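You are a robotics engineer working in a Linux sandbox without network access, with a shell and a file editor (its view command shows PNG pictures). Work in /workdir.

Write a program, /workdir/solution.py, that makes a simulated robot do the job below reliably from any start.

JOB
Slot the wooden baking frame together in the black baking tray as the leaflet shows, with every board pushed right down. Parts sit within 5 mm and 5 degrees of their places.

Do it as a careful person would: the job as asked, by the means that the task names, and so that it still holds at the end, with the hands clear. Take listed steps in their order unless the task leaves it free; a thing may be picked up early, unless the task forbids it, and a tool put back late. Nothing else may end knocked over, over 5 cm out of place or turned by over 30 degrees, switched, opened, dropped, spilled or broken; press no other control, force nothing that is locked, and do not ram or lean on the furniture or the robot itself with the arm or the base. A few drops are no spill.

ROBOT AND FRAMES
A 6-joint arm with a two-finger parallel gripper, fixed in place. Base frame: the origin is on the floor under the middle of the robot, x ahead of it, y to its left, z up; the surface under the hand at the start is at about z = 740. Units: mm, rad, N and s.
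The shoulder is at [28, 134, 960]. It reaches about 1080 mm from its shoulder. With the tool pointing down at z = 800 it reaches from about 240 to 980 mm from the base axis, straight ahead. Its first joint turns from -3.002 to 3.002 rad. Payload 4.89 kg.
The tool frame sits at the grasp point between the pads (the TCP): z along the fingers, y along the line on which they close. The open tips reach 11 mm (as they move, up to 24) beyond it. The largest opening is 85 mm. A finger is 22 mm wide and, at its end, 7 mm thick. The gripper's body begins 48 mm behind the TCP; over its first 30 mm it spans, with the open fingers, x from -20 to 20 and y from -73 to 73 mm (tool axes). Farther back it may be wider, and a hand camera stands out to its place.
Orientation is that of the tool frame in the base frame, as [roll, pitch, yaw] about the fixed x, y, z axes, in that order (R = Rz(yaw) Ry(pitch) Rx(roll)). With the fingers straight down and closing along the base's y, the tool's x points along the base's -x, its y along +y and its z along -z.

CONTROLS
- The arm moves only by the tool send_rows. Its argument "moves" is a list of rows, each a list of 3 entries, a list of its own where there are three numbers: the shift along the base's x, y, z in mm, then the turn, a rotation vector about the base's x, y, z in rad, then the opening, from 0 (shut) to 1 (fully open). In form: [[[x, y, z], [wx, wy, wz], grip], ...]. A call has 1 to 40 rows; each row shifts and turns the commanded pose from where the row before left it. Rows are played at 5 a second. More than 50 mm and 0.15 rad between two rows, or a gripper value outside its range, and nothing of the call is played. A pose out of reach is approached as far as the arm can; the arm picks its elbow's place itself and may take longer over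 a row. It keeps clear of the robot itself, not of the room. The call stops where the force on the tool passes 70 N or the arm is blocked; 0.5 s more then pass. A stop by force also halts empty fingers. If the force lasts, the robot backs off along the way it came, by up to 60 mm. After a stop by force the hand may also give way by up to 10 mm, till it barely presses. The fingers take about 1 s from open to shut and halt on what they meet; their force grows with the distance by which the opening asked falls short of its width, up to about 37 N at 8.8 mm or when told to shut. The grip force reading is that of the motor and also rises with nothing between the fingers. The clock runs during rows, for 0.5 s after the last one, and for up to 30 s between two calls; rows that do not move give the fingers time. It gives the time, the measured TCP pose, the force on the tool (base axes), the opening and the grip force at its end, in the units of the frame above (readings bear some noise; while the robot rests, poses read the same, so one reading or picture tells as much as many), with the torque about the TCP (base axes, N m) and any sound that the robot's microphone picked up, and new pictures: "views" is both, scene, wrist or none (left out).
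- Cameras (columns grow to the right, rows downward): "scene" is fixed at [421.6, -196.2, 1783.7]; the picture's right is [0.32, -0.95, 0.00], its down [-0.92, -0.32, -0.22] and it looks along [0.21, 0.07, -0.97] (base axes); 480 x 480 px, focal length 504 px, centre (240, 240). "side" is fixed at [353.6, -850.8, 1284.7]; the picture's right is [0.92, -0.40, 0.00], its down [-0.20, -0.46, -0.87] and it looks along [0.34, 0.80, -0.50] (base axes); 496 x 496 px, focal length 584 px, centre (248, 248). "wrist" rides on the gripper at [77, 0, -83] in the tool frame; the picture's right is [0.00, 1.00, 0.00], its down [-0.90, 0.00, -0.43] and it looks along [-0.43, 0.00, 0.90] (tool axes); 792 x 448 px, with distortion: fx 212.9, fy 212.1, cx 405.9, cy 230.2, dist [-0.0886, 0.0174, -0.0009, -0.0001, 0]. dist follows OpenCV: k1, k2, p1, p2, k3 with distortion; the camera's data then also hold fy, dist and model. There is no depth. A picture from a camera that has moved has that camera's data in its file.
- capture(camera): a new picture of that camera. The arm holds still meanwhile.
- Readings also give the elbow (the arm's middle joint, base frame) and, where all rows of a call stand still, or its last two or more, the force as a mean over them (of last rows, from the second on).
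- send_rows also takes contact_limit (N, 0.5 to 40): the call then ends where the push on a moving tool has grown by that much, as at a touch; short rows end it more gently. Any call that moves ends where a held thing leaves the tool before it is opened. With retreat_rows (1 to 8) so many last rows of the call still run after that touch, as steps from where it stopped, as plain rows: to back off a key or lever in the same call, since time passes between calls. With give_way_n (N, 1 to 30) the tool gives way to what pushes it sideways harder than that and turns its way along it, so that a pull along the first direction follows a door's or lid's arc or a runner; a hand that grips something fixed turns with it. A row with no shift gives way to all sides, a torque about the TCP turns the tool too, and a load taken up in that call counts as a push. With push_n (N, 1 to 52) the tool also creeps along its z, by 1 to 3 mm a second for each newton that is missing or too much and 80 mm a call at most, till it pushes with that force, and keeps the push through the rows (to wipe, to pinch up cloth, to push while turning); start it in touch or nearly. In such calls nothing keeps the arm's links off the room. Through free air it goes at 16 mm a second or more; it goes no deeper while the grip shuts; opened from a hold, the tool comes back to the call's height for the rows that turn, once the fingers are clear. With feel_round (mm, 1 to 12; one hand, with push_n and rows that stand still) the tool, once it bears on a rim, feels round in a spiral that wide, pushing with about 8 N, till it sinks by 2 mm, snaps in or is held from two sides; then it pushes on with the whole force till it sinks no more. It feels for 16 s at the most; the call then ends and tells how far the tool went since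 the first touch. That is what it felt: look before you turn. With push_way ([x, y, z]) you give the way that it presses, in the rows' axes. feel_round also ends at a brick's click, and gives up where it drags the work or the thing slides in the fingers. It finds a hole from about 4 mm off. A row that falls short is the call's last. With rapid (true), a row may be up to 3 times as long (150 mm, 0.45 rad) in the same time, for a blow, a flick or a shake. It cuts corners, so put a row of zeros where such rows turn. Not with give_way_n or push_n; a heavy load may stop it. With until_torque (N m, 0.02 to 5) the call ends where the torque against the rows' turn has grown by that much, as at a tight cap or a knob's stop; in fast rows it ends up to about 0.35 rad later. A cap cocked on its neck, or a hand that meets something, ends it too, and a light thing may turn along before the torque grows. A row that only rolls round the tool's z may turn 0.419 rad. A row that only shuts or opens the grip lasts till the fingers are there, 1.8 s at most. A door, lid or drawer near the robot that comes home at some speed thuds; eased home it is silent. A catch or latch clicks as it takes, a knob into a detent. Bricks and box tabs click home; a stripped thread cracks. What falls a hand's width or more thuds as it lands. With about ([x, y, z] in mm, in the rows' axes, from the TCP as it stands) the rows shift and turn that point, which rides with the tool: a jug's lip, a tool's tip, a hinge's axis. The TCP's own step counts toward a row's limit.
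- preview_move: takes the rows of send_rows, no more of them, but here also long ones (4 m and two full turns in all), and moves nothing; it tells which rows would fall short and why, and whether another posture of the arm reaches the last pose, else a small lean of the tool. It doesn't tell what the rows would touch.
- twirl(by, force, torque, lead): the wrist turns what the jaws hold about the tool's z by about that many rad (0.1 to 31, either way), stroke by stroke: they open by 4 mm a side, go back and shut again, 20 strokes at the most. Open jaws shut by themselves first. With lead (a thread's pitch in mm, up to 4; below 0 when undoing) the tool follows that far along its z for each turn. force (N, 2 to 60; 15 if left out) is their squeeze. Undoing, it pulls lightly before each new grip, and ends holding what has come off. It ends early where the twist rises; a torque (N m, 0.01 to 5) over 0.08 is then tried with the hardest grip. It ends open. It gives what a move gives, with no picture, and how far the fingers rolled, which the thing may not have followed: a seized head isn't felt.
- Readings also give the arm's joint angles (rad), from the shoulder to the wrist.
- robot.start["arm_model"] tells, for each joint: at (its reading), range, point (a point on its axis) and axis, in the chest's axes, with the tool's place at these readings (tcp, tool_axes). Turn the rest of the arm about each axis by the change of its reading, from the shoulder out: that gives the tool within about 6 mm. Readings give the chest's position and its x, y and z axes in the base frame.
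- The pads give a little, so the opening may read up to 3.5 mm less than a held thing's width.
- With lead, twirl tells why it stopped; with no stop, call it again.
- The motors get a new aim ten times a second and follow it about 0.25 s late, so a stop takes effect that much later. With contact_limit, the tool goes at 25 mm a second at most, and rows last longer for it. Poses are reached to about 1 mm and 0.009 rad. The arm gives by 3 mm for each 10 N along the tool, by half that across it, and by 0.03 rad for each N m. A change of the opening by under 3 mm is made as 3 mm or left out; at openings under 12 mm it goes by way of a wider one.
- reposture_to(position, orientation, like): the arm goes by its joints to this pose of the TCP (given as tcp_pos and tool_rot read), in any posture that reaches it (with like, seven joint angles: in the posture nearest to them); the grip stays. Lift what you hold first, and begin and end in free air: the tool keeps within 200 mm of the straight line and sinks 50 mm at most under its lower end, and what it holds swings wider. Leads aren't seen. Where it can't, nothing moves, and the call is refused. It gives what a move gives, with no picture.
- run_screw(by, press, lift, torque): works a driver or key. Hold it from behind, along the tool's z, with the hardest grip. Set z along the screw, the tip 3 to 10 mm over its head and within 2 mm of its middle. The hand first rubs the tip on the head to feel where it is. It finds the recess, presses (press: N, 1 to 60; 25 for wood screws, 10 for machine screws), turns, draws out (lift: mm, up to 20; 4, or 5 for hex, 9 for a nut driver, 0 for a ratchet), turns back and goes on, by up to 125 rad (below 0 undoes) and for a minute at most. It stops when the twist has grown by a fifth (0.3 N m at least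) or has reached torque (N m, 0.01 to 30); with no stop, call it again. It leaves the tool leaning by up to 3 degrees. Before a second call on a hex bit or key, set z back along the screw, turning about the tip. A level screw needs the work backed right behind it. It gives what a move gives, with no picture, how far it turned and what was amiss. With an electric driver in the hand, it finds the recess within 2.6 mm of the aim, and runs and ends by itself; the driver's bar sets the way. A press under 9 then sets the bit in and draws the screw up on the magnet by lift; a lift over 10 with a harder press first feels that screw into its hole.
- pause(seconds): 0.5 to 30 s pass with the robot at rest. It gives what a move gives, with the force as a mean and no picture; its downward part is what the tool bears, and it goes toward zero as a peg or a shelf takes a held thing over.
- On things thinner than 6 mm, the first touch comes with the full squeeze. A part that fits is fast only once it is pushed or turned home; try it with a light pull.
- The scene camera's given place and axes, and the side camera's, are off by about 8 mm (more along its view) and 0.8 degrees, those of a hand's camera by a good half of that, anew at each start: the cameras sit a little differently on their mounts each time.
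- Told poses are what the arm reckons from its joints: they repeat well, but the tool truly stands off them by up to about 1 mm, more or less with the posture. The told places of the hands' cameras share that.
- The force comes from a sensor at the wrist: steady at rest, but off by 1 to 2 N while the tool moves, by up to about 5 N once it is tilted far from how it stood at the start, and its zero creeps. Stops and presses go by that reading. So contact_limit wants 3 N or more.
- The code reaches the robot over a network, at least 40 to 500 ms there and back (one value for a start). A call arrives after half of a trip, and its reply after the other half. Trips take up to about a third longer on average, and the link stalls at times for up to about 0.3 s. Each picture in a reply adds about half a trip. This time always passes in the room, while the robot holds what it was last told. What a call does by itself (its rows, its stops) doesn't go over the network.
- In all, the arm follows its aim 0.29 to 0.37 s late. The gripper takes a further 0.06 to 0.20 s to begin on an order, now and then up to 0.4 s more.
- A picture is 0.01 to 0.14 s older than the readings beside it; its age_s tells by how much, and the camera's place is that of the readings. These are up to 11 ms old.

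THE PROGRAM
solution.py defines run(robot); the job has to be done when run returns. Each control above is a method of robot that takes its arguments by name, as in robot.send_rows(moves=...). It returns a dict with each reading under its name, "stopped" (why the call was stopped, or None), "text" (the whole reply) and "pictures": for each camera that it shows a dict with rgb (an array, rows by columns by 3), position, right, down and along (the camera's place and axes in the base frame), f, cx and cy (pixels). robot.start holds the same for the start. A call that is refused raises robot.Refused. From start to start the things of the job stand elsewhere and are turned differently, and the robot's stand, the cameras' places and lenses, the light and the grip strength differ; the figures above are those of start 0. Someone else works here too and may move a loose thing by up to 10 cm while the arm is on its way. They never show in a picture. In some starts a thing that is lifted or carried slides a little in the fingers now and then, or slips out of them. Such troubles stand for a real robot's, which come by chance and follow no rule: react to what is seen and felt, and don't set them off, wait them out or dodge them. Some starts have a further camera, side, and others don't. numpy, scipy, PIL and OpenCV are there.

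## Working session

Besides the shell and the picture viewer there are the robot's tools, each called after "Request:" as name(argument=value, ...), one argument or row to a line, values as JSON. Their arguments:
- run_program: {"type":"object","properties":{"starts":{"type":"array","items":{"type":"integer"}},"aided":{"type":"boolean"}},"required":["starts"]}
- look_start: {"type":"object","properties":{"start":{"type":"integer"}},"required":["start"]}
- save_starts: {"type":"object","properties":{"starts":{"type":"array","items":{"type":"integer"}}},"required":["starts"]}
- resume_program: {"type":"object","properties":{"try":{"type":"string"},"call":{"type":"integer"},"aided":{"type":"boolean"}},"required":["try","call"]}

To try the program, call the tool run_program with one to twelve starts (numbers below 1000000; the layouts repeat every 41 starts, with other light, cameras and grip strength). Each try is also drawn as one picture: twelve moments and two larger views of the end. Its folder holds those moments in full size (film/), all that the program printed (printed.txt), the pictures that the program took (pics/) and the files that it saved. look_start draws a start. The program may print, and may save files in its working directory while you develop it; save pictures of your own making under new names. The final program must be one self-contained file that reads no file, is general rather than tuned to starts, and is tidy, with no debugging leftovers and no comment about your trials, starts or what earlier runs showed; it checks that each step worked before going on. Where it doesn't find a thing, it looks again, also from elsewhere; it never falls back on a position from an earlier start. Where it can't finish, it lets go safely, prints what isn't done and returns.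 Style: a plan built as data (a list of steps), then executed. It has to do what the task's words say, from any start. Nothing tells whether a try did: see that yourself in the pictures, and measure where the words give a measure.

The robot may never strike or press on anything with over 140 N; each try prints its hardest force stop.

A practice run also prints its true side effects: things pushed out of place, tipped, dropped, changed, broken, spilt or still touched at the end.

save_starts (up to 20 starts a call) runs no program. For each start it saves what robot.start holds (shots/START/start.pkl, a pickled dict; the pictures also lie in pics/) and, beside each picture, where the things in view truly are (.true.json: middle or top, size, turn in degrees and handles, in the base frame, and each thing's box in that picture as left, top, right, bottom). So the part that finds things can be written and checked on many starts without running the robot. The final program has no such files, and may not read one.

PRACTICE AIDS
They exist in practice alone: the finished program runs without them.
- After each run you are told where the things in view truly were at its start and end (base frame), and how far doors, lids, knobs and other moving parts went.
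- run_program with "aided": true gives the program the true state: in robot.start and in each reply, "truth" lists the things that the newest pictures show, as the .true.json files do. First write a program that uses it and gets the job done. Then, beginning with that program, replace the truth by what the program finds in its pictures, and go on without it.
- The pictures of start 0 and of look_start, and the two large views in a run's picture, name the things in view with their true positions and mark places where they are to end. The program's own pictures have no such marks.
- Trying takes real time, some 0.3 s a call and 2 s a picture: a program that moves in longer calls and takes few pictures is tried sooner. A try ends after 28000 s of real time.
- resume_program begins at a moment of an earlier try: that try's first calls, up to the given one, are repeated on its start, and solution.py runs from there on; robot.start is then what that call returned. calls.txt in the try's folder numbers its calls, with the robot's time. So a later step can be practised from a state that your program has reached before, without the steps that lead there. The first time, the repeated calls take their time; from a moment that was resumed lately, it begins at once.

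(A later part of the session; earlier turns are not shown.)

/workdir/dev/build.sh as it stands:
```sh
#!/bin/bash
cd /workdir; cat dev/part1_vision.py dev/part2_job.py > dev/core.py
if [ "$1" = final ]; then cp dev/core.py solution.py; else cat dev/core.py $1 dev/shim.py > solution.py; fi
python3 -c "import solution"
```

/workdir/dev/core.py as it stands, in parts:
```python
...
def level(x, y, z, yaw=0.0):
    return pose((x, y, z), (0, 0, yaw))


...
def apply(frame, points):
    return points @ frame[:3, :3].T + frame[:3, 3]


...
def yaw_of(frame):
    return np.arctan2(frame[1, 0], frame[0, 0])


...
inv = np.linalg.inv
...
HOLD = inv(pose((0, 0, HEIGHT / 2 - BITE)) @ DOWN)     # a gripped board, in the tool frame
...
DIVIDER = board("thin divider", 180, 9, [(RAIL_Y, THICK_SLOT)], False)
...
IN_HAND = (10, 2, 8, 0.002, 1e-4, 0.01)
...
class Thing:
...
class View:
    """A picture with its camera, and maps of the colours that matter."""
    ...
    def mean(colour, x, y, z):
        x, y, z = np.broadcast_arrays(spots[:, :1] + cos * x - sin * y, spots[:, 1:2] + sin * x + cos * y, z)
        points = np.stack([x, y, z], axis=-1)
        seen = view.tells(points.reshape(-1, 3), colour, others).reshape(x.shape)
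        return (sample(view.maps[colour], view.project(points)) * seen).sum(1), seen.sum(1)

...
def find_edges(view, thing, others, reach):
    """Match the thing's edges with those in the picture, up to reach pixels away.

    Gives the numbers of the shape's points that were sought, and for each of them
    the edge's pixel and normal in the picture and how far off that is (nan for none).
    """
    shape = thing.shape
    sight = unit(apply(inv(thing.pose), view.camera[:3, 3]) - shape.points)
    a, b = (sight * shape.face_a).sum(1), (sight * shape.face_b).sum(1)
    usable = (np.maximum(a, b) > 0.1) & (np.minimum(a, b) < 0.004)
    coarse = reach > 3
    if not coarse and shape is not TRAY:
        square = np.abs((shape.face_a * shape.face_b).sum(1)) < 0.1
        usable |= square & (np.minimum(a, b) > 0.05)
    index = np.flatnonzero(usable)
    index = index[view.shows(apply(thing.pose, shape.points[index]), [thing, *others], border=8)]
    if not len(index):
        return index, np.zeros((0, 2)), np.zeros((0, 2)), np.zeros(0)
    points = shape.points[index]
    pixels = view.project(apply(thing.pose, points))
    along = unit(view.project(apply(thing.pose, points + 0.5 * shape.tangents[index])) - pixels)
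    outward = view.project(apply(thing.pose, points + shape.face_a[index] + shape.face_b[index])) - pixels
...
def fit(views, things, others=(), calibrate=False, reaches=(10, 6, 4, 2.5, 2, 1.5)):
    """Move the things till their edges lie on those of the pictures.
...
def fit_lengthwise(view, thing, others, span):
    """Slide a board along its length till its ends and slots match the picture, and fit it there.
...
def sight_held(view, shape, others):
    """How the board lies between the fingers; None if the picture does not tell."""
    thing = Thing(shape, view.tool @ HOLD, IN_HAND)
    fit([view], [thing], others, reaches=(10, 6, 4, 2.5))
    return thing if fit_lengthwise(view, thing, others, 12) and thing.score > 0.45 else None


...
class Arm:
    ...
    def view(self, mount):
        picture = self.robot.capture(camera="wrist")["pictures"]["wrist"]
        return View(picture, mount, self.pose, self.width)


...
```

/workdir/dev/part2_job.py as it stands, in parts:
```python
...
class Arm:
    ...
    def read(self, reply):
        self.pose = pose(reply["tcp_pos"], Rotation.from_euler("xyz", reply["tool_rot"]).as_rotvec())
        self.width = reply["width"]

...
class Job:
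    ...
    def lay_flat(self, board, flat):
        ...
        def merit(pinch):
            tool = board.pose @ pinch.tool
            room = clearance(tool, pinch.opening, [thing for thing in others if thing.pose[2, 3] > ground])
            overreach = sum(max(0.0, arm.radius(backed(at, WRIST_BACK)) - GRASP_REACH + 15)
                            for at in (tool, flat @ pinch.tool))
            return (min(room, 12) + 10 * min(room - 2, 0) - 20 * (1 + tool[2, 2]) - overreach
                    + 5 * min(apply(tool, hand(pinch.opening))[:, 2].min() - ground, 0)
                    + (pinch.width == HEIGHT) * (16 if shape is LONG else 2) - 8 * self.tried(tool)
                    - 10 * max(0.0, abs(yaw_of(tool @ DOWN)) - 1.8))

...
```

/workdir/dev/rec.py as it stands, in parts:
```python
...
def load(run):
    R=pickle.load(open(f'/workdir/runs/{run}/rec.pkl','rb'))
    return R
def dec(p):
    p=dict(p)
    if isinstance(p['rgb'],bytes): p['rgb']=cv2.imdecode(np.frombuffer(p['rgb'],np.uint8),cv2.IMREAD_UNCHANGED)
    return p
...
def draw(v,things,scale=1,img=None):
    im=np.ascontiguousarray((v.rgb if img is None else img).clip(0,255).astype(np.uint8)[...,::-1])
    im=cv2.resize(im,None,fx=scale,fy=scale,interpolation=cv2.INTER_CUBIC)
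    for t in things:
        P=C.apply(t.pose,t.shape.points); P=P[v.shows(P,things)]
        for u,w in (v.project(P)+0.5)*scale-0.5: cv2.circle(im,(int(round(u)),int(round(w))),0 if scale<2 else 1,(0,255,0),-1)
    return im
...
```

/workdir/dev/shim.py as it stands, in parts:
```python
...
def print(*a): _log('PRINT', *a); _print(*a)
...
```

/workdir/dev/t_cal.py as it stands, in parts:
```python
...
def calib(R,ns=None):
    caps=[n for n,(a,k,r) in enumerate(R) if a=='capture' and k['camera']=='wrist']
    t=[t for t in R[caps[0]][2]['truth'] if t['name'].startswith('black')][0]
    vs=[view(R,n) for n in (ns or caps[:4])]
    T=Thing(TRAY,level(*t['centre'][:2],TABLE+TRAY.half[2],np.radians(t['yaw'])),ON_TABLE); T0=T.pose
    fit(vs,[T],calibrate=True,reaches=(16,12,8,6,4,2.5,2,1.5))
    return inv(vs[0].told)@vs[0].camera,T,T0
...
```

```bash
cd /workdir; dev/lg 021_start32 "did not close" 14 0 190
```

```text
   sight_fallen 2.2s e(818.6 -544.7 757.4 y-89.48 p-0.00 r67.30)0.77
== stand_up ['end board']
  #79 t177 n19 d[-243.5, 595.1, 250.0]  -> [580.8, 138.7, 1149.7] F [0.5, -0.2, -0.5] w 38.3  
  #80 capture wrist
   patch (571.7 296.6 747.0 y15.00 p0.00 r90.00) -165.0 1
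== lay_flat ['end board', '']
== take_by ['', 'end board', '']
   pinch w22 [ 801. -466.  790.] [ 0.13  0.   -0.99]
  #81 t185 n20 d[215.2, -604.7, -289.3]  -> [795.4, -466.6, 860.1] F [0.6, 0.2, -0.1] w 30.4  
  #82 t187 n5 d[0.0, 0.0, -30.0] cl10 -> [795.3, -466.5, 830.2] F [0.6, -0.1, -0.1] w 30.4  
  #83 t190 n11 d[5.2, 0.0, -40.7] cl6 -> [800.8, -466.7, 789.8] F [0.4, 0.1, -0.1] w 30.4  
  #84 t192 n4 d[0.0, 0.0, 0.0]  -> [800.7, -466.7, 789.8] F [0.6, 0.0, -0.2] w 0.0  
  #85 t194 n4 d[0.0, 0.0, 0.0]  -> [800.7, -466.7, 789.8] F [0.6, 0.0, -0.2] w 29.9  
  #86 t196 n7 d[-5.2, -0.0, 40.7]  -> [796.0, -466.3, 830.4] F [0.8, 0.0, -0.8] w 29.9  
PRINT slot in the first end board: the fingers did not close on the end board
```

```bash
cd /workdir; python3 - <<'E'
p='dev/part2_job.py'; s=open(p).read()
s=s.replace('''            return (min(room, 12) + 10 * min(room - 2, 0) - 20 * (1 + tool[2, 2]) - overreach
''','''            return (min(room, 12) + 10 * min(room - 2, 0) - overreach
                    - 20 * (1 + tool[2, 2]) - 6 * abs(pinch.tool[2, 2])
''')
open(p,'w').write(s)
E
dev/build.sh
```

```text
(no output)
```

Request:
run_program(
  starts=[24,25,26,27,28,29,33,39],
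  aided=true,
)

```text
start 24: the program ran to its end; ended at 390 s after 203 calls; force stops 0; side effects: none; picture: runs/022_start24/film.png
truly, at the start (base frame, mm): black baking tray middle [732.0, -134.0, 748.0], turned 126.0 degrees; long board middle [802.0, 219.0, 775.0], turned -1.0 degrees; end board middle [739.0, -451.0, 775.0], turned -106.0 degrees; thin divider middle [678.0, -434.0, 775.0], turned -106.0 degrees; long board middle [801.0, 155.0, 775.0], turned -1.0 degrees; end board middle [862.0, -486.0, 775.0], turned -106.0 degrees; thin divider middle [801.0, -469.0, 775.0], turned -106.0 degrees
truly, at the end (base frame, mm): black baking tray middle [732.0, -134.0, 748.0], turned 126.0 degrees; long board middle [681.0, -169.0, 773.0], turned -54.0 degrees; end board middle [808.0, -239.0, 773.0], turned -144.0 degrees; thin divider middle [755.0, -168.0, 773.0], turned -144.0 degrees; long board middle [778.0, -98.0, 773.0], turned -54.0 degrees; end board middle [651.0, -27.0, 773.0], turned -144.0 degrees; thin divider middle [703.0, -98.0, 773.0], turned -144.0 degrees; baking frame leaflet middle [1058.0, -91.0, 873.0], turned -91.0 degrees; drying stand middle [802.0, 188.0, 751.0], turned -1.0 degrees; drying stand middle [768.0, -460.0, 751.0], turned -106.0 degrees
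slot in the second divider: the hold on the thin divider is not clear
slot in the second divider: the hold on the thin divider is not clear
slot in the second divider: the hold on the thin divider is not clear
slot in the second divider: the hold on the thin divider is not clear
The frame stands in the tray, with every board right down.

start 25: the program ran to its end; ended at 362 s after 168 calls; force stops 0; side effects: none; picture: runs/022_start25/film.png
truly, at the start (base frame, mm): black baking tray middle [813.0, -88.0, 748.0], turned 160.0 degrees; long board middle [794.0, 206.0, 775.0], turned -9.0 degrees; end board middle [794.0, -480.0, 775.0], turned -68.0 degrees; thin divider middle [735.0, -504.0, 775.0], turned -68.0 degrees; long board middle [784.0, 143.0, 775.0], turned -9.0 degrees; end board middle [912.0, -432.0, 775.0], turned -68.0 degrees; thin divider middle [853.0, -456.0, 775.0], turned -68.0 degrees; drying stand middle [789.0, 175.0, 751.0], turned -9.0 degrees
truly, at the end (base frame, mm): black baking tray middle [813.0, -88.0, 748.0], turned 160.0 degrees; long board middle [791.0, -146.0, 773.0], turned -21.0 degrees; end board middle [935.0, -135.0, 773.0], turned 71.0 degrees; thin divider middle [852.0, -104.0, 773.0], turned 71.0 degrees; long board middle [831.0, -33.0, 773.0], turned -21.0 degrees; end board middle [688.0, -43.0, 773.0], turned 71.0 degrees; thin divider middle [770.0, -74.0, 773.0], turned 71.0 degrees; drying stand middle [789.0, 175.0, 751.0], turned -9.0 degrees; baking frame leaflet middle [1160.0, -230.0, 873.0], turned -85.0 degrees
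slot in the second end board: the end board does not go right down
slot in the second divider: the thin divider does not go right down
The frame stands in the tray, with every board right down.

start 26: the program ran to its end; ended at 266 s after 137 calls; force stops 0; side effects: none; picture: runs/022_start26/film.png
truly, at the start (base frame, mm): black baking tray middle [663.0, -192.0, 748.0], turned -93.0 degrees; long board middle [684.0, 165.0, 775.0], turned 7.0 degrees; end board middle [553.0, -537.0, 775.0], turned -61.0 degrees; thin divider middle [497.0, -568.0, 775.0], turned -61.0 degrees; long board middle [692.0, 102.0, 775.0], turned 7.0 degrees; end board middle [666.0, -476.0, 775.0], turned -61.0 degrees; thin divider middle [609.0, -507.0, 775.0], turned -61.0 degrees
truly, at the end (base frame, mm): black baking tray middle [663.0, -192.0, 748.0], turned -93.0 degrees; long board middle [602.0, -189.0, 773.0], turned 87.0 degrees; end board middle [656.0, -324.0, 773.0], turned -3.0 degrees; thin divider middle [660.0, -236.0, 773.0], turned -2.0 degrees; long board middle [722.0, -195.0, 773.0], turned 87.0 degrees; end board middle [668.0, -60.0, 773.0], turned -3.0 degrees; thin divider middle [664.0, -148.0, 773.0], turned -2.0 degrees; baking frame leaflet middle [906.0, -308.0, 873.0], turned -97.0 degrees; drying stand middle [688.0, 133.0, 751.0], turned 7.0 degrees; drying stand middle [581.0, -522.0, 751.0], turned -61.0 degrees
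The frame stands in the tray, with every board right down.

start 27: the program ran to its end; ended at 314 s after 141 calls; force stops 0; side effects: none; picture: runs/022_start27/film.png
truly, at the start (base frame, mm): black baking tray middle [668.0, -32.0, 748.0], turned -15.0 degrees; long board middle [729.0, 246.0, 775.0], turned 5.0 degrees; end board middle [701.0, -324.0, 775.0], turned -86.0 degrees; thin divider middle [637.0, -328.0, 775.0], turned -86.0 degrees; long board middle [734.0, 182.0, 775.0], turned 5.0 degrees; end board middle [829.0, -315.0, 775.0], turned -86.0 degrees; thin divider middle [765.0, -319.0, 775.0], turned -86.0 degrees; drying stand middle [731.0, 214.0, 751.0], turned 5.0 degrees
truly, at the end (base frame, mm): black baking tray middle [668.0, -32.0, 748.0], turned -15.0 degrees; long board middle [652.0, -91.0, 773.0], turned -15.0 degrees; end board middle [795.0, -68.0, 773.0], turned -105.0 degrees; thin divider middle [710.0, -45.0, 773.0], turned -105.0 degrees; long board middle [683.0, 25.0, 773.0], turned -15.0 degrees; end board middle [541.0, 2.0, 773.0], turned -105.0 degrees; thin divider middle [626.0, -21.0, 773.0], turned -105.0 degrees; drying stand middle [733.0, -321.0, 751.0], turned -86.0 degrees; baking frame leaflet middle [991.0, -164.0, 873.0], turned -90.0 degrees; drying stand middle [731.0, 214.0, 751.0], turned 5.0 degrees
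The frame stands in the tray, with every board right down.

start 28: the program ran to its end; ended at 275 s after 141 calls; force stops 0; side effects: none; picture: runs/022_start28/film.png
truly, at the start (base frame, mm): black baking tray middle [678.0, -194.0, 748.0], turned -35.0 degrees; long board middle [641.0, 154.0, 775.0], turned -15.0 degrees; end board middle [755.0, -504.0, 775.0], turned -96.0 degrees; thin divider middle [691.0, -497.0, 775.0], turned -96.0 degrees; long board middle [625.0, 92.0, 775.0], turned -15.0 degrees; end board middle [882.0, -516.0, 775.0], turned -96.0 degrees; thin divider middle [819.0, -510.0, 775.0], turned -96.0 degrees; drying stand middle [787.0, -507.0, 751.0], turned -96.0 degrees
truly, at the end (base frame, mm): black baking tray middle [678.0, -194.0, 748.0], turned -35.0 degrees; long board middle [644.0, -243.0, 773.0], turned -35.0 degrees; end board middle [786.0, -269.0, 773.0], turned -125.0 degrees; thin divider middle [714.0, -218.0, 773.0], turned -125.0 degrees; long board middle [712.0, -144.0, 773.0], turned -35.0 degrees; end board middle [570.0, -118.0, 773.0], turned -125.0 degrees; thin divider middle [642.0, -169.0, 773.0], turned -125.0 degrees; baking frame leaflet middle [1005.0, -115.0, 873.0], turned -93.0 degrees; drying stand middle [633.0, 123.0, 751.0], turned -15.0 degrees; drying stand middle [784.0, -507.0, 751.0], turned -95.0 degrees
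The frame stands in the tray, with every board right down.

start 29: the program ran to its end; ended at 270 s after 136 calls; force stops 0; side effects: none; picture: runs/022_start29/film.png
truly, at the start (base frame, mm): black baking tray middle [705.0, -224.0, 748.0], turned -98.0 degrees; long board middle [728.0, 84.0, 775.0], turned -6.0 degrees; end board middle [643.0, -520.0, 775.0], turned -91.0 degrees; thin divider middle [579.0, -519.0, 775.0], turned -91.0 degrees; long board middle [721.0, 20.0, 775.0], turned -6.0 degrees; end board middle [771.0, -522.0, 775.0], turned -91.0 degrees; thin divider middle [707.0, -521.0, 775.0], turned -91.0 degrees; drying stand middle [725.0, 52.0, 751.0], turned -6.0 degrees
truly, at the end (base frame, mm): black baking tray middle [705.0, -224.0, 748.0], turned -98.0 degrees; long board middle [646.0, -217.0, 773.0], turned 82.0 degrees; end board middle [687.0, -356.0, 773.0], turned -8.0 degrees; thin divider middle [699.0, -269.0, 773.0], turned -7.0 degrees; long board middle [765.0, -233.0, 773.0], turned 82.0 degrees; end board middle [723.0, -94.0, 773.0], turned -8.0 degrees; thin divider middle [711.0, -182.0, 773.0], turned -8.0 degrees; baking frame leaflet middle [1050.0, -218.0, 873.0], turned -81.0 degrees; drying stand middle [725.0, 52.0, 751.0], turned -6.0 degrees; drying stand middle [675.0, -520.0, 751.0], turned -91.0 degrees
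The frame stands in the tray, with every board right down.

start 33: the program ran to its end; ended at 514 s after 197 calls; force stops 0; side effects: none; picture: runs/022_start33/film.png
truly, at the start (base frame, mm): black baking tray middle [712.0, -9.0, 748.0], turned 81.0 degrees; long board middle [719.0, 312.0, 775.0], turned 8.0 degrees; end board middle [687.0, -403.0, 775.0], turned -75.0 degrees; thin divider middle [626.0, -420.0, 775.0], turned -75.0 degrees; long board middle [728.0, 249.0, 775.0], turned 8.0 degrees; end board middle [811.0, -369.0, 775.0], turned -75.0 degrees; thin divider middle [749.0, -386.0, 775.0], turned -75.0 degrees; drying stand middle [718.0, -394.0, 751.0], turned -75.0 degrees
truly, at the end (base frame, mm): black baking tray middle [712.0, -9.0, 748.0], turned 81.0 degrees; long board middle [655.0, -1.0, 773.0], turned -99.0 degrees; end board middle [693.0, -141.0, 773.0], turned -9.0 degrees; thin divider middle [707.0, -54.0, 773.0], turned -9.0 degrees; long board middle [773.0, -21.0, 773.0], turned 81.0 degrees; end board middle [735.0, 120.0, 773.0], turned -9.0 degrees; thin divider middle [721.0, 33.0, 773.0], turned -9.0 degrees; baking frame leaflet middle [1020.0, -79.0, 873.0], turned -87.0 degrees; drying stand middle [723.0, 276.0, 751.0], turned 8.0 degrees; drying stand middle [718.0, -394.0, 751.0], turned -75.0 degrees
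stand the first long board in the tray: the long board has slipped out of the fingers
slot in the second divider: the thin divider has slipped out of the fingers
The frame stands in the tray, with every board right down.

start 39: the program ran to its end; ended at 269 s after 136 calls; force stops 0; side effects: none; picture: runs/022_start39/film.png
truly, at the start (base frame, mm): black baking tray middle [709.0, -51.0, 748.0], turned -17.0 degrees; long board middle [756.0, 251.0, 775.0], turned 17.0 degrees; end board middle [659.0, -440.0, 775.0], turned -85.0 degrees; thin divider middle [596.0, -446.0, 775.0], turned -85.0 degrees; long board middle [774.0, 190.0, 775.0], turned 17.0 degrees; end board middle [787.0, -430.0, 775.0], turned -85.0 degrees; thin divider middle [723.0, -435.0, 775.0], turned -85.0 degrees; drying stand middle [765.0, 221.0, 751.0], turned 17.0 degrees
truly, at the end (base frame, mm): black baking tray middle [709.0, -51.0, 748.0], turned -17.0 degrees; long board middle [693.0, -110.0, 773.0], turned -17.0 degrees; end board middle [837.0, -92.0, 773.0], turned -108.0 degrees; thin divider middle [753.0, -67.0, 773.0], turned -108.0 degrees; long board middle [729.0, 4.0, 773.0], turned -17.0 degrees; end board middle [584.0, -13.0, 773.0], turned -108.0 degrees; thin divider middle [668.0, -40.0, 773.0], turned -108.0 degrees; baking frame leaflet middle [1058.0, -152.0, 873.0], turned -91.0 degrees; drying stand middle [765.0, 221.0, 751.0], turned 17.0 degrees; drying stand middle [691.0, -438.0, 751.0], turned -85.0 degrees
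The frame stands in the tray, with every board right down.
```

```bash
cd /workdir; dev/lg 022_start24 "is not clear" 14 70 170 | grep -v "^  #.* n[0-9]* d.*w 3[78]" | head -70
```

```text
  #135 t256 n4 d[0.0, 0.0, 0.0]  -> [640.1, -422.0, 792.6] F [0.5, -0.1, 1.2] w 8.8  
   grasped (640.6 -422.1 774.8 y73.63 p0.00 r-0.15)
  #136 t258 n10 d[37.0, -10.1, 0.0] cl8 -> [677.0, -432.5, 792.7] F [-0.6, 0.1, 0.6] w 8.8  
  #137 t260 n4 d[0.0, 0.0, 25.0]  -> [676.4, -432.3, 817.3] F [0.3, 0.2, -0.5] w 8.8  
== put_down ['thin divider']
  #138 t264 n17 d[76.7, 264.7, 77.2]  -> [753.5, -167.3, 894.7] F [-0.4, -0.3, -0.5] w 8.8  
  #139 capture wrist
     TRUTH dryin(768 -460 751 y-106 t0) thin (753 -168 877 y-144 t1)
   held (-0.2 1.3 2.8 y-0.02 p-0.00 r-0.00) 0.5
   tray (731.1 -132.9 747.8 y-53.77 p0.00 r0.00) 1.0 l(2.4 1.9 -0.1 y0.17 p-0.01 r0.29)0.87 l(2.7 1.5 -0.1 y0.03 p-0.00 r0.04)0.63 e(2.0 -2.5 0.2 y-0.35 p-0.02 r0.31)0.79
  #140 t266 n4 d[0.9, -0.8, -40.8]  -> [754.4, -168.7, 853.9] F [0.3, 0.3, -0.1] w 8.8  
  #141 capture wrist
     TRUTH thin (754 -169 836 y-144 t0)
PRINT slot in the second divider: the hold on the thin divider is not clear
== put_down ['thin divider']
  #142 t268 n4 d[-0.9, 1.0, 40.8]  -> [753.7, -167.3, 895.1] F [0.7, 0.0, -1.0] w 8.8  
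  #143 capture wrist
     TRUTH thin (753 -168 877 y-144 t0)
   held (-0.2 1.2 2.7 y-0.08 p0.00 r-0.00) 0.5
   tray (731.2 -132.8 747.8 y-53.79 p0.00 r0.00) 0.99 l(2.4 1.9 -0.0 y0.16 p0.00 r0.29)0.88 l(2.4 1.5 -0.1 y0.08 p0.00 r0.03)0.64 e(2.0 -2.4 0.2 y-0.36 p-0.02 r0.33)0.82 
  #144 t270 n4 d[2.2, -2.5, -40.7]  -> [755.4, -169.7, 854.0] F [0.0, -0.1, -0.2] w 8.8  
  #145 capture wrist
     TRUTH thin (755 -171 836 y-144 t0)
PRINT slot in the second divider: the hold on the thin divider is not clear
== set_aside []
  #146 t275 n19 d[-123.7, 347.0, 295.7]  -> [632.0, 177.5, 1149.7] F [0.0, -0.7, -1.2] w 8.8  
  #147 capture wrist
     TRUTH thin (632 178 1132 y-180 t0)
   patch (607.8 367.2 744.5 y-90.00 p0.00 r90.00) 90.0 1
  #148 t282 n19 d[-23.8, 190.2, -325.7]  -> [608.3, 368.0, 824.5] F [0.2, 0.1, -0.3] w 8.8  
== lower ['']
  #149 t285 n9 d[0.0, 0.0, -34.0] cl6 -> [608.2, 368.2, 790.3] F [0.5, -0.5, 0.2] w 8.8  
  #150 t286 n8 d[0.0, 0.0, -9.0] cl4 -> [608.6, 368.3, 786.5] F [0.7, -0.8, 1.2] w 8.8 STOP in row 5: 
  #154 capture wrist
     TRUTH thin (609 367 769 y-90 t0)
   tray (731.3 -133.1 747.8 y-53.77 p0.00 r0.00) 0.99 l(2.9 1.9 -0.1 y0.21 p-0.00 r0.31)0.77 l(2.5 1.6 -0.2 y0.16 p-0.00 r0.06)0.68 e(1.9 -2.5 0.2 y-0.35 p-0.03 r0.34)0.8
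== fetch ['thin divider']
  #156 capture wrist
   sight_again 0.0s
   sight_standing 0.8s t(608.6 368.2 769.4 y89.86 p-0.00 r0.00)1.00
  #158 capture wrist
  #164 t312 n4 d[0.0, 0.0, 0.0]  -> [608.7, 368.2, 787.3] F [0.0, 0.3, 1.4] w 8.8  
   grasped (608.7 368.2 769.4 y89.93 p-0.00 r0.00)
  #165 t314 n4 d[0.0, 0.0, 25.0]  -> [608.6, 368.2, 812.0] F [0.8, -0.5, -0.6] w 8.8  
== put_down ['thin divider']
  #166 t320 n25 d[145.7, -535.5, 82.6]  -> [754.5, -169.0, 894.5] F [0.0, 1.1, -0.3] w 8.8  
  #167 capture wrist
     TRUTH thin (754 -170 876 y-144 t0)
   held (0.1 1.0 2.2 y-0.16 p0.00 r-0.00) 0.53
   tray (731.3 -133.0 747.8 y-53.81 p0.00 r0.00) 0.99 l(2.9 1.9 0.1 y0.20 p0.01 r0.31)0.86 l(2.9 1.6 -0.1 y0.02 p-0.00 r0.06)0.67 e(1.9 -2.6 0.3 y-0.35 p-0.03 r0.35)0.80 
  #168 t322 n4 d[0.4, -0.6, -40.2]  -> [755.0, -169.0, 854.5] F [0.4, 0.2, -0.5] w 8.8  
  #169 capture wrist
     TRUTH thin (755 -170 836 y-144 t0)
PRINT slot in the second divider: the hold on the thin divider is not clear
== put_down ['thin divider']
  #170 t324 n4 d[-0.6, 0.9, 40.2]  -> [754.5, -168.2, 894.3] F [0.3, 0.0, -0.4] w 8.8  
  #171 capture wrist
     TRUTH thin (754 -169 876 y-144 t0)
   held (-0.2 0.8 1.6 y-0.15 p-0.00 r-0.00) 0.57
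   tray (731.3 -133.1 747.8 y-53.78 p0.00 r0.00) 1.0 l(2.9 1.9 0.2 y0.18 p0.01 r0.31)0.86 l(2.6 1.3 -0.0 y0.11 p-0.00 r0.06)0.71 e(1.8 -2.6 0.3 y-0.36 p-0.04 r0.35)0.84 e
  #172 t326 n4 d[2.1, -2.2, -39.6]  -> [756.4, -170.6, 855.5] F [0.5, 0.3, 0.2] w 8.8  
  #173 capture wrist
     TRUTH thin (756 -171 837 y-144 t0)
PRINT slot in the second divider: the hold on the thin divider is not clear
== set_aside []
  #174 t330 n19 d[-123.4, 346.5, 294.6]  -> [633.2, 176.8, 1149.3] F [0.7, 0.2, -0.7] w 8.8  
  #175 capture wrist
     TRUTH thin (633 177 1132 y180 t0)
   patch (607.8 367.2 744.5 y-90.00 p0.00 r90.00) 90.0 1
  #176 t338 n19 d[-24.2, 190.2, -324.6]  -> [609.3, 366.4, 825.7] F [0.2, 0.6, 0.8] w 8.8  
```

```bash
cd /workdir; dev/lg 022_start25 "does not go right" 16 16 220; grep -v " n2 d" runs/022_start25/log.txt | grep -B14 -A14 "divider does not go" | cut -c1-220 | sed "s/{'contact_limit': \([0-9]*\)}/cl\1/; s/the force on the tool changed.*//"
```

```text
  #92 t203 n4 d[0.0, 0.0, 0.0]  -> [714.0, -513.4, 793.2] F [-0.4, 0.3, 0.9] w 14.1  
   grasped (714.2 -513.4 775.0 y-67.92 p0.01 r-0.00)
  #93 t205 n4 d[0.0, 0.0, 25.0]  -> [714.3, -513.7, 817.9] F [-0.9, 0.0, -1.1] w 14.1  
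== put_down ['end board']
  #94 t211 n25 d[222.5, 378.6, 77.0]  -> [937.0, -135.2, 894.5] F [-1.0, -0.7, -0.8] w 14.1  
  #95 capture wrist
     TRUTH end b(936 -136 873 y70 t0) thin (654 -536 775 y-68 t0)
   held (-2.7 0.1 -5.3 y-0.06 p0.00 r0.00) 1.0
   tray (813.1 -89.9 747.8 y-19.94 p0.00 r-0.00) 0.98 l(0.5 -0.1 0.2 y-0.19 p-0.01 r0.36)0.89 l(0.4 -0.4 0.1 y-0.21 p0.00 r0.16)0.86 e(-1.2 -0.6 0.1 y-0.11 p-0.01 r0.10)0.92
  #96 t213 n4 d[1.0, 2.3, -32.7]  -> [938.7, -133.1, 862.3] F [-0.6, -0.2, -0.4] w 14.1  
  #97 capture wrist
     TRUTH end b(938 -134 841 y70 t0)
   held (-2.7 0.6 -5.2 y-0.07 p0.00 r-0.00) 1.0
  #99 t218 n18 d[0.0, 0.0, -61.0] cl6 -> [938.5, -133.3, 821.4] F [-1.1, 0.8, 0.7] w 14.1 STOP in row 14: 
  #100 t220 n9 d[-0.3, 0.6, -20.2] cl14 -> [938.6, -133.3, 820.4] F [-0.4, 0.0, -0.8] w 14.1 STOP in row 6: 
  #101 t223 n9 d[0.0, 0.0, 41.8]  -> [938.8, -133.2, 862.9] F [-0.5, -0.3, -1.3] w 14.1  
PRINT slot in the second end board: the end board does not go right down
== put_down ['end board']
  #102 t225 n4 d[-1.9, -1.7, 32.8]  -> [937.2, -134.6, 895.8] F [-0.3, 0.2, -1.1] w 14.1  
  #103 capture wrist
     TRUTH end b(690 -43 773 y70 t1) end b(937 -135 874 y70 t0) long (794 -145 773 y-20 t0) long (835 -32 773 y-20 t0)
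   held (-2.6 0.4 -5.4 y-0.10 p0.00 r-0.00) 0.99
   tray (812.9 -89.9 747.8 y-19.99 p0.00 r-0.00) 0.95 l(-1.0 0.0 0.3 y-0.11 p-0.00 r0.36)0.91 l(-0.9 -0.3 0.2 y-0.22 p0.01 r0.25)0.79 e(-1.0 0.1 0.0 y-0.12 p-0.01 r0.06)0.92
  #104 t227 n4 d[0.5, 2.4, -32.6]  -> [936.9, -132.3, 863.0] F [-0.4, 0.3, -0.4] w 14.1  
  #105 capture wrist
     TRUTH end b(936 -133 842 y70 t0)
   held (-2.5 0.2 -5.0 y-0.12 p0.00 r0.00) 1.0
  #108 t234 n18 d[0.0, 0.0, -61.0] cl6 -> [937.7, -132.5, 820.5] F [-0.1, 0.0, -1.4] w 14.1 STOP in row 14: 
  #109 t237 n9 d[-0.8, -0.1, -19.5] cl14 -> [936.4, -132.6, 801.7] F [-0.8, -0.2, 0.3] w 14.1  
  #110 t240 n11 d[0.0, 0.0, -13.0] cl10 -> [936.8, -132.9, 794.6] F [-0.6, 0.3, 1.6] w 14.1 STOP in row 11: 
  #111 t242 n4 d[0.0, 0.0, 0.0]  -> [936.8, -132.9, 794.6] F [-0.4, 0.1, 0.8] w 38.4  
  #112 t245 n9 d[-106.1, 91.8, 105.4]  -> [830.7, -40.4, 899.4] F [0.1, -0.5, 0.4] w 38.4  
  #113 capture wrist
  #146 t318 n4 d[0.0, 0.0, 25.0]  -> [734.0, -506.0, 817.2] F [-0.3, 0.1, -0.8] w 9.0  
== put_down ['thin divider']
  #147 t324 n25 d[119.6, 401.2, 76.6]  -> [852.4, -104.1, 894.2] F [-0.6, 0.3, -0.8] w 9.0  
  #148 capture wrist
     TRUTH dryin(821 -469 751 y-68 t0) thin (852 -104 876 y70 t0)
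   held (-1.9 -0.0 -0.4 y-0.04 p-0.00 r0.00) 0.71
   tray (813.0 -89.9 747.8 y-20.02 p0.00 r-0.00) 0.99 l(0.2 -0.2 -0.1 y-0.15 p0.00 r0.40)0.93 l(0.6 -0.5 -0.0 y-0.07 p0.02 r0.34)0.76 e(-0.9 -0.9 0.0 y-0.06 p-0.02 r0.23)0.94 e(0.2 -0.6 -0.1 y-0.02 p-0.01 r0.22)0.92 t(-0
  #149 t327 n4 d[0.9, 1.7, -37.6]  -> [853.3, -102.6, 856.2] F [-0.3, -0.1, -0.7] w 9.0  
  #150 capture wrist
     TRUTH thin (853 -103 839 y70 t0)
   held (-2.5 0.3 -2.3 y-0.23 p0.00 r-0.00) 0.82
  #153 t334 n18 d[0.0, 0.0, -61.0] cl6 -> [854.7, -102.8, 815.5] F [-0.3, 1.0, -1.1] w 9.3 STOP in row 15: 
  #154 t336 n8 d[0.5, 0.4, -17.2] cl14 -> [855.5, -101.8, 811.3] F [-0.4, -0.5, -1.3] w 9.3 STOP in row 7: 
  #155 t339 n10 d[0.0, 0.0, 48.0]  -> [855.4, -101.6, 860.0] F [-0.7, 0.2, -0.8] w 9.0  
PRINT slot in the second divider: the thin divider does not go right down
== put_down ['thin divider']
  #156 t340 n4 d[-1.4, -2.8, 35.7]  -> [854.2, -105.0, 895.4] F [-0.5, 0.6, -1.3] w 9.0  
  #157 capture wrist
     TRUTH end b(937 -134 773 y70 t0) long (834 -32 773 y-20 t0) thin (854 -105 878 y70 t4)
   held (-0.2 -0.3 1.6 y-0.60 p-0.00 r-0.01) 0.92
   tray (812.9 -89.8 747.8 y-19.93 p0.00 r-0.00) 1.0 l(-0.7 0.2 -0.1 y-0.28 p0.01 r0.41)0.92 l(-0.3 0.3 0.0 y-0.31 p0.03 r0.33)0.77 e(-1.0 -0.8 -0.0 y-0.13 p-0.02 r0.25)0.95 e(0.8 0.1 -0.2 y-0.07 p-0.00 r0.26)0.93 t(-0.3
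  #158 t343 n4 d[-1.6, 0.3, -39.6]  -> [852.4, -104.4, 856.0] F [0.0, 0.5, -0.6] w 9.0  
  #159 capture wrist
     TRUTH thin (852 -105 839 y71 t4)
   held (-0.4 -0.2 1.8 y-0.49 p-0.00 r-0.01) 0.85
  #162 t349 n18 d[0.0, 0.0, -61.0] cl6 -> [852.6, -104.8, 820.7] F [-0.1, -0.2, -0.7] w 9.0 STOP in row 13: 
  #163 t352 n11 d[0.0, 0.6, -26.5] cl14 -> [852.3, -103.5, 794.8] F [0.2, 0.0, -0.3] w 9.0  
  #164 t355 n11 d[0.0, 0.0, -13.0] cl10 -> [852.7, -103.7, 789.8] F [0.2, -0.4, 0.5] w 9.0 STOP in row 9: 
  #165 t357 n4 d[0.0, 0.0, 0.0]  -> [852.8, -103.6, 789.8] F [0.1, -0.4, 0.5] w 38.1  
```

```bash
cd /workdir; cat dev/t_cal.py; cat > dev/t.py <<'E'
import sys; sys.path.insert(0,'/workdir/dev')
from rec import *
from core import *
from t_cal import calib
R=load('022_start24'); M,T,T0=calib(R)
ims=[]
for n in (139,141):
    v=view(R,n,M); th=Thing(DIVIDER,v.tool@HOLD,IN_HAND)
    fit([v],[th],[],reaches=(10,6,4,2.5)); print((inv(v.tool@HOLD)@th.pose)[:3,3].round(1),th.score)
    ok=fit_lengthwise(v,th,[],12); print(ok,(inv(v.tool@HOLD)@th.pose)[:3,3].round(1),th.score)
    a=draw(v,[th],2)[300:896,300:1300]; b=draw(v,[],2)[300:896,300:1300]
    ims.append(np.hstack([b,a]))
cv2.imwrite('dev/t.png',np.vstack(ims))
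E
python3 dev/t.py
```

```text
import sys; sys.path.insert(0,'/workdir/dev')
from rec import *
from core import *
def calib(R,ns=None):
    caps=[n for n,(a,k,r) in enumerate(R) if a=='capture' and k['camera']=='wrist']
    t=[t for t in R[caps[0]][2]['truth'] if t['name'].startswith('black')][0]
    vs=[view(R,n) for n in (ns or caps[:4])]
    T=Thing(TRAY,level(*t['centre'][:2],TABLE+TRAY.half[2],np.radians(t['yaw'])),ON_TABLE); T0=T.pose
    fit(vs,[T],calibrate=True,reaches=(16,12,8,6,4,2.5,2,1.5))
    return inv(vs[0].told)@vs[0].camera,T,T0
if __name__=='__main__':
  for run in sys.argv[1:]:
    R=load(run); M,T,T0=calib(R)
    print(run,M[:3,3].round(2),np.degrees(turn_of(M)).round(2),'tray err',(inv(T0)@T.pose)[:2,3].round(1),round(T.score,2))
[-0.2  1.3  2.7] 0.4666666666666667
True [-0.2  1.3  2.8] 0.5
[-0.1  0.9  2. ] 0.43333333333333335
True [-0.1  1.   2. ] 0.43333333333333335
```

View /workdir/dev/t.png

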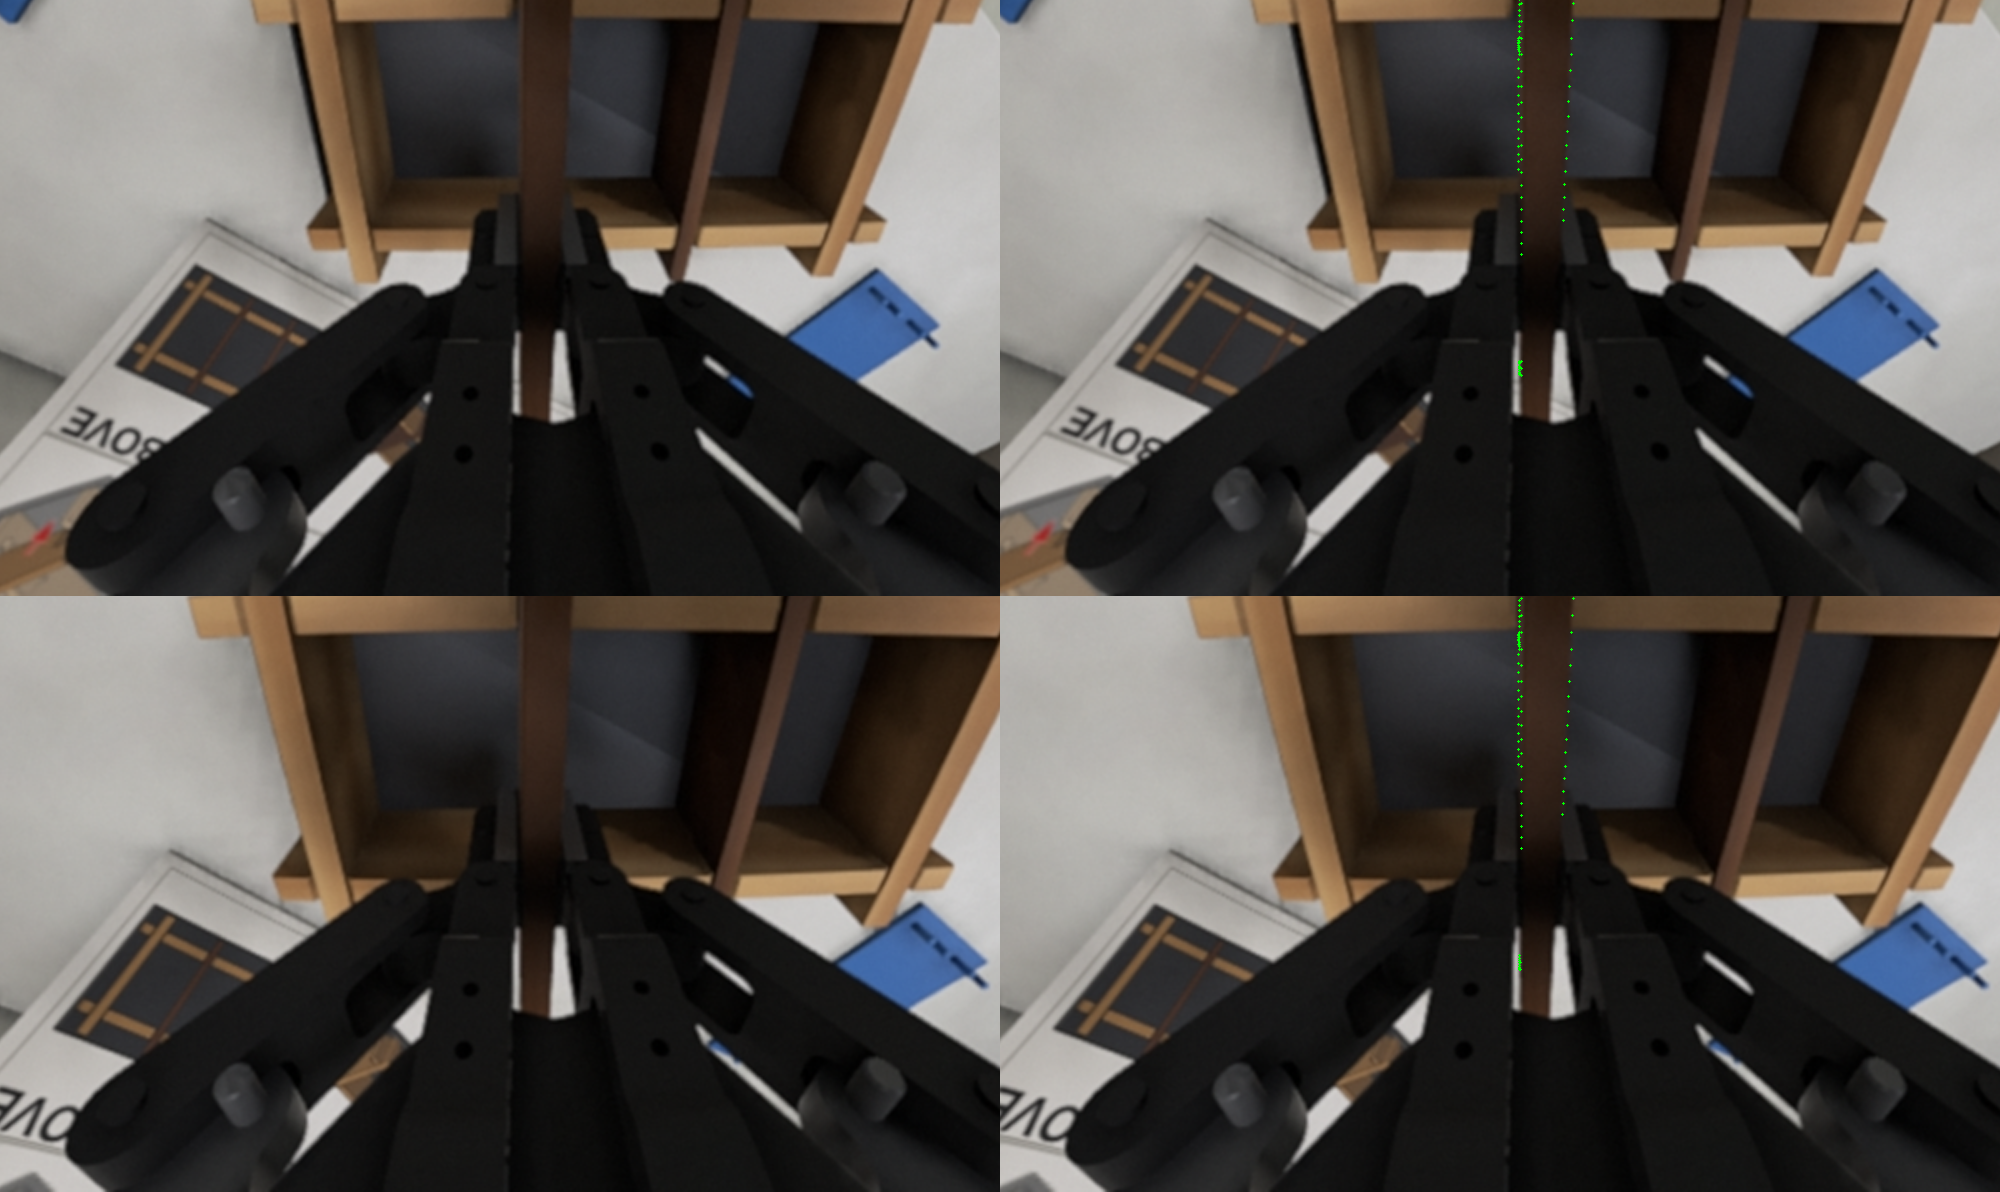

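```bash
cd /workdir; cat dev/held_set.py dev/t_held.py; ls runs | wc -l; du -sh runs; nproc
```

```text
import sys,glob,os; sys.path.insert(0,'/workdir/dev')
from t_cal import *
SH={'long ':LONG,'end b':END,'thin ':DIVIDER}
out=[]
for d in sorted(glob.glob('/workdir/runs/01[1-9]_*')+glob.glob('/workdir/runs/02*')):
    run=os.path.basename(d)
    if not os.path.exists(d+'/rec.pkl') or run in('014_start4',): continue
    R=load(run)
    try: M,T,_=calib(R)
    except Exception as e: continue
    if T.score<0.7: print(run,'bad cal'); continue
    known={}; seen=set()
    for n,(name,kw,rep) in enumerate(R):
        if name!='capture' or kw['camera']!='wrist' or not 6<toolat(R,n)[1]<17: continue
        tool,w=toolat(R,n)
        bs=[t for t in rep['truth'] if t['name'][:5] in SH]
        if not bs: continue
        t=min(bs,key=lambda t:np.linalg.norm(np.array(t['centre'])-tool[:3,3]))
        if np.linalg.norm(np.array(t['centre'])-tool[:3,3])>60: continue
        key=(t['name'],tuple(np.round(tool[:3,3]/20)))
        if key in seen: continue
        seen.add(key)
        oth=[(b['name'][:5],b['centre'],b['yaw']) for b in bs if b is not t and b['centre'][2]==773]
        out.append(dict(run=run,n=n,M=M,tool=tool,w=w,pic=rep['pictures']['wrist'],t=t,oth=oth))
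pickle.dump(out,open('/workdir/dev/held.pkl','wb')); print(len(out))
import sys; sys.path.insert(0,'/workdir/dev')
from t_cal import *
import time
SH={'long ':LONG,'end b':END,'thin ':DIVIDER}
S=pickle.load(open('/workdir/dev/held.pkl','rb')); E={}
t0=time.time()
for s in S:
    v=View(dec(s['pic']),s['M'],s['tool'],s['w']); t=s['t']; sh=SH[t['name'][:5]]
    oth=[Thing(SH[a],level(*c,np.radians(y))) for a,c,y in s['oth']]
    th=sight_held(v,sh,oth)
    true=apply(inv(v.tool@HOLD),np.array(t['centre'],float))
    if th is None: print(s['run'],s['n'],sh.name,'NONE',true.round(1),t['tilt']); continue
    rel=inv(v.tool@HOLD)@th.pose; e=rel[:3,3]-true; tilt=np.degrees(np.arccos(min(1,th.pose[2,2])))
    E.setdefault(sh.name,[]).append([*e,tilt-t['tilt'],th.score])
    if abs(e[0])>2.2 or abs(e[2])>3.5 or abs(tilt-t['tilt'])>1.6 or th.score<0.6: print(s['run'],s['n'],sh.name[:4],'true',true.round(1),t['tilt'],'got',rel[:3,3].round(1),'%.1f %.2f'%(tilt,th.score))
for k,e in E.items(): e=np.array(e); print(k,len(e),e.mean(0).round(2),e.std(0).round(2))
print(time.time()-t0)
83
2.6G	runs
2
```

```bash
cd /workdir; time python3 dev/held_set.py; python3 dev/t_held.py | tail -60
```

```text
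563
011_start0 19 long board NONE [3.9 1.4 1. ] 0
011_start1 84 end  true [-28.4   0.1  -3.8] 5 got [-11.5   1.4  -8.6] 0.2 0.60
011_start15 19 long true [-28.8  -0.8  -0.2] 0 got [-26.6  -1.2  -0.7] 0.2 0.68
012_start15 76 end  true [ 0.7  0.4 -0.2] 0 got [0.8 0.2 5. ] 0.1 0.60
012_start3 34 long true [-3.5  0.1 -2.8] 0 got [-4.4  0.9 -7.4] 2.9 0.68
012_start3 54 long board NONE [-3.5  0.1 -1.8] 0
012_start3 86 long true [-0.4 -0.3 -2.8] 2 got [-1.8  1.1 -6. ] 0.2 0.71
013_start3 120 thin true [-0.5 -0.1 -1.2] 0 got [-2.  -1.5 -0.2] 0.1 0.58
014_start5 102 thin true [-1.4 -0.5  1. ] 0 got [ 1.1 -0.3  3.1] 0.1 0.71
014_start7 115 thin true [-1.5  0.1 -0.7] 0 got [-1.7  1.1 -1.3] 0.6 0.55
014_start8 105 thin true [1.2 0.6 0.9] 1 got [-0.2  1.  -2.8] 0.3 0.75
014_start8 107 thin true [1.4 0.1 1.2] 0 got [-0.   0.7 -2.7] 0.3 0.82
015_start14 105 thin true [ 0.5 -0.2 -0.1] 0 got [-0. -1.  1.] 0.4 0.54
015_start14 107 thin true [ 0.4 -0.6 -0.4] 0 got [-0.4 -0.9  0.3] 0.4 0.48
015_start14 125 thin true [ 0.5 -0.2  0.6] 0 got [-0.8 -0.4 -0. ] 0.2 0.51
015_start14 127 thin true [0.3 0.5 0.5] 0 got [-1.1  0.1 -1.3] 0.3 0.58
015_start17 117 thin true [ 0.8 -0.2  0. ] 0 got [0.6 0.3 0.9] 0.2 0.50
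015_start17 119 thin true [ 1.1  0.4 -0.5] 0 got [-0.   0.7 -0.4] 0.2 0.51
015_start17 136 thin true [ 0.9  0.3 -3.2] 0 got [ 0.2  0.6 -1.5] 0.3 0.57
015_start18 130 thin true [-1.4 -0.6 -0. ] 0 got [-1.2 -1.  -3.5] 0.5 0.84
015_start23 128 thin true [ 0.4 -0.2 -3.7] 0 got [ 0.8 -1.4 -7.3] 0.1 0.86
015_start23 159 thin true [ 1.3 -0.3  0.6] 0 got [ 1.2 -1.7  2.3] 0.1 0.57
015_start6 103 thin true [-2.2  1.   0.6] 0 got [-1.6  1.3  0.9] 0.1 0.57
016_start14 23 long true [  1.9   0.8 -22.8] 5 got [  4.5  -2.  -19.7] 0.1 0.66
016_start14 25 long true [  2.4   0.5 -23.5] 5 got [  3.2  -2.7 -15.1] 0.1 0.65
017_start5 63 end  true [ -4.   -1.2 -28.8] 2 got [ -1.7   0.4 -28.8] 0.3 0.95
018_start29 51 long true [-1.1  0.6  2.1] 2 got [1.5 0.2 4.7] 0.2 0.74
019_start24 37 long true [2.5 0.6 1.3] 0 got [0.3 1.  0.7] 0.2 0.74
021_start37 156 thin true [0.2 0.3 0.5] 0 got [-0.9  1.3  1.5] 0.6 0.52
022_start24 117 thin true [-0.3 -0.9  1.1] 0 got [-0.   0.7  1.6] 0.2 0.50
022_start24 119 thin true [-0.2 -0.1  0.2] 0 got [-0.2  0.7  1.6] 0.2 0.53
022_start24 139 thin true [-0.9 -0.3  0.3] 1 got [-0.2  1.3  2.8] 0.4 0.50
022_start24 141 thin divider NONE [-0.6 -0.   0.1] 0
022_start24 173 thin divider NONE [-0.5 -0.1 -0.5] 0
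022_start25 125 thin true [-1.2 -0.1 -0.3] 0 got [-2.3 -0.2  0.7] 0.1 0.57
022_start25 127 thin true [-1.  -0.2 -0.8] 0 got [-2.8 -0.  -2. ] 0.1 0.51
022_start27 46 long true [-2.9  0.1  1.5] 0 got [-0.5  0.3  1.9] 0.3 0.95
022_start29 107 thin true [-0.4  0.5  0.6] 0 got [1.1 0.  1.5] 0.2 0.48
022_start33 187 thin true [-0.4  0.6 -0.4] 2 got [-1.5 -0.2 -2.8] 0.3 0.73
022_start33 189 thin true [ 0.3 -0.4 -0.1] 2 got [-1.9 -0.6 -4.1] 0.3 0.79
long board 242 [ 0.39 -0.02  0.02  0.11  0.85] [0.96 1.18 0.86 0.56 0.08]
end board 178 [-0.24  0.23 -0.99  0.16  0.91] [1.63 0.91 0.95 0.5  0.06]
thin divider 139 [-0.35  0.18 -0.88  0.13  0.73] [1.03 0.88 1.72 0.35 0.11]
113.58198952674866
real	0m33.696s
user	0m27.889s
sys	0m5.281s
```

```bash
cd /workdir; cat > dev/t_h3.py <<'E'
import sys; sys.path.insert(0,'/workdir/dev')
import pickle, numpy as np, types
from rec import dec
src=open('/workdir/dev/core.py').read()
S=pickle.load(open('/workdir/dev/held.pkl','rb'))
def run(name,subs,which='thin ',verbose=False):
    s=src
    for a,b in subs:
        assert a in s,a; s=s.replace(a,b)
    C=types.ModuleType('C'); sys.modules['C']=C; exec(s,C.__dict__)
    SH={'long ':C.LONG,'end b':C.END,'thin ':C.DIVIDER}; E=[]; none=0
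    for s in S:
        t=s['t']
        if t['name'][:5]!=which: continue
        v=C.View(dec(s['pic']),s['M'],s['tool'],s['w']); sh=SH[which]
        oth=[C.Thing(SH[a],C.level(*c,np.radians(y))) for a,c,y in s['oth']]
        true=C.apply(C.inv(v.tool@C.HOLD),np.array(t['centre'],float))
        if np.abs(true).max()>12: continue
        th=C.sight_held(v,sh,oth)
        if th is None: none+=1; continue
        rel=C.inv(v.tool@C.HOLD)@th.pose
        E.append([*(rel[:3,3]-true),rel[1,3],np.degrees(C.yaw_of(rel)),th.score,th.matches])
        if verbose and (th.score<0.55 or abs(E[-1][2])>3): print(s['run'],s['n'],true.round(1),np.round(E[-1],2))
    E=np.array(E); print(name,len(E),'none',none,'mean',E.mean(0).round(2),'std',E.std(0).round(2),'score pct',np.percentile(E[:,5],[0,5,25]).round(2),flush=True)
if __name__=='__main__':
    U="(np.maximum(a, b) > 0.1) & (np.minimum(a, b) < 0.004)"
    V={'base':[], 'A':[(U,"(np.maximum(a, b) > 0.004) & (np.minimum(a, b) < 0.004)")],
     'B':[(U,"(np.maximum(a, b) > 0.1) & (np.minimum(a, b) < 0.05)")],
     'AB':[(U,"(np.maximum(a, b) > 0.015) & (np.minimum(a, b) < 0.015)")],
     'AB2':[(U,"(np.maximum(a, b) > 0.015) & (np.minimum(a, b) < 0.015)"),("np.minimum(a, b) > 0.05","np.minimum(a, b) > 0.025")],
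     }
    for k in sys.argv[1:]: run(k,V[k])
E
(python3 dev/t_h3.py base A AB2 & python3 dev/t_h3.py B AB; wait)
```

```text
B 136 none 5 mean [-3.700e-01  1.900e-01 -9.400e-01  2.600e-01 -1.000e-02  7.200e-01
  4.974e+01] std [0.98 0.89 2.06 0.91 0.15 0.1  9.07] score pct [0.48 0.53 0.66]
base 139 none 2 mean [-3.500e-01  1.800e-01 -8.800e-01  2.400e-01 -2.000e-02  7.300e-01
  4.611e+01] std [ 1.03  0.88  1.72  0.89  0.15  0.11 10.94] score pct [0.48 0.51 0.66]
AB 136 none 5 mean [-3.800e-01  1.800e-01 -1.020e+00  2.500e-01 -2.000e-02  7.200e-01
  4.957e+01] std [0.97 0.88 1.98 0.9  0.15 0.1  9.08] score pct [0.48 0.53 0.66]
A 138 none 3 mean [-3.800e-01  2.000e-01 -1.050e+00  2.600e-01 -1.000e-02  7.200e-01
  5.143e+01] std [ 0.98  0.91  1.76  0.91  0.15  0.11 12.94] score pct [0.46 0.51 0.65]
AB2 136 none 5 mean [-3.800e-01  1.800e-01 -1.020e+00  2.500e-01 -2.000e-02  7.200e-01
  4.957e+01] std [0.97 0.88 1.98 0.9  0.15 0.1  9.08] score pct [0.48 0.53 0.66]
```

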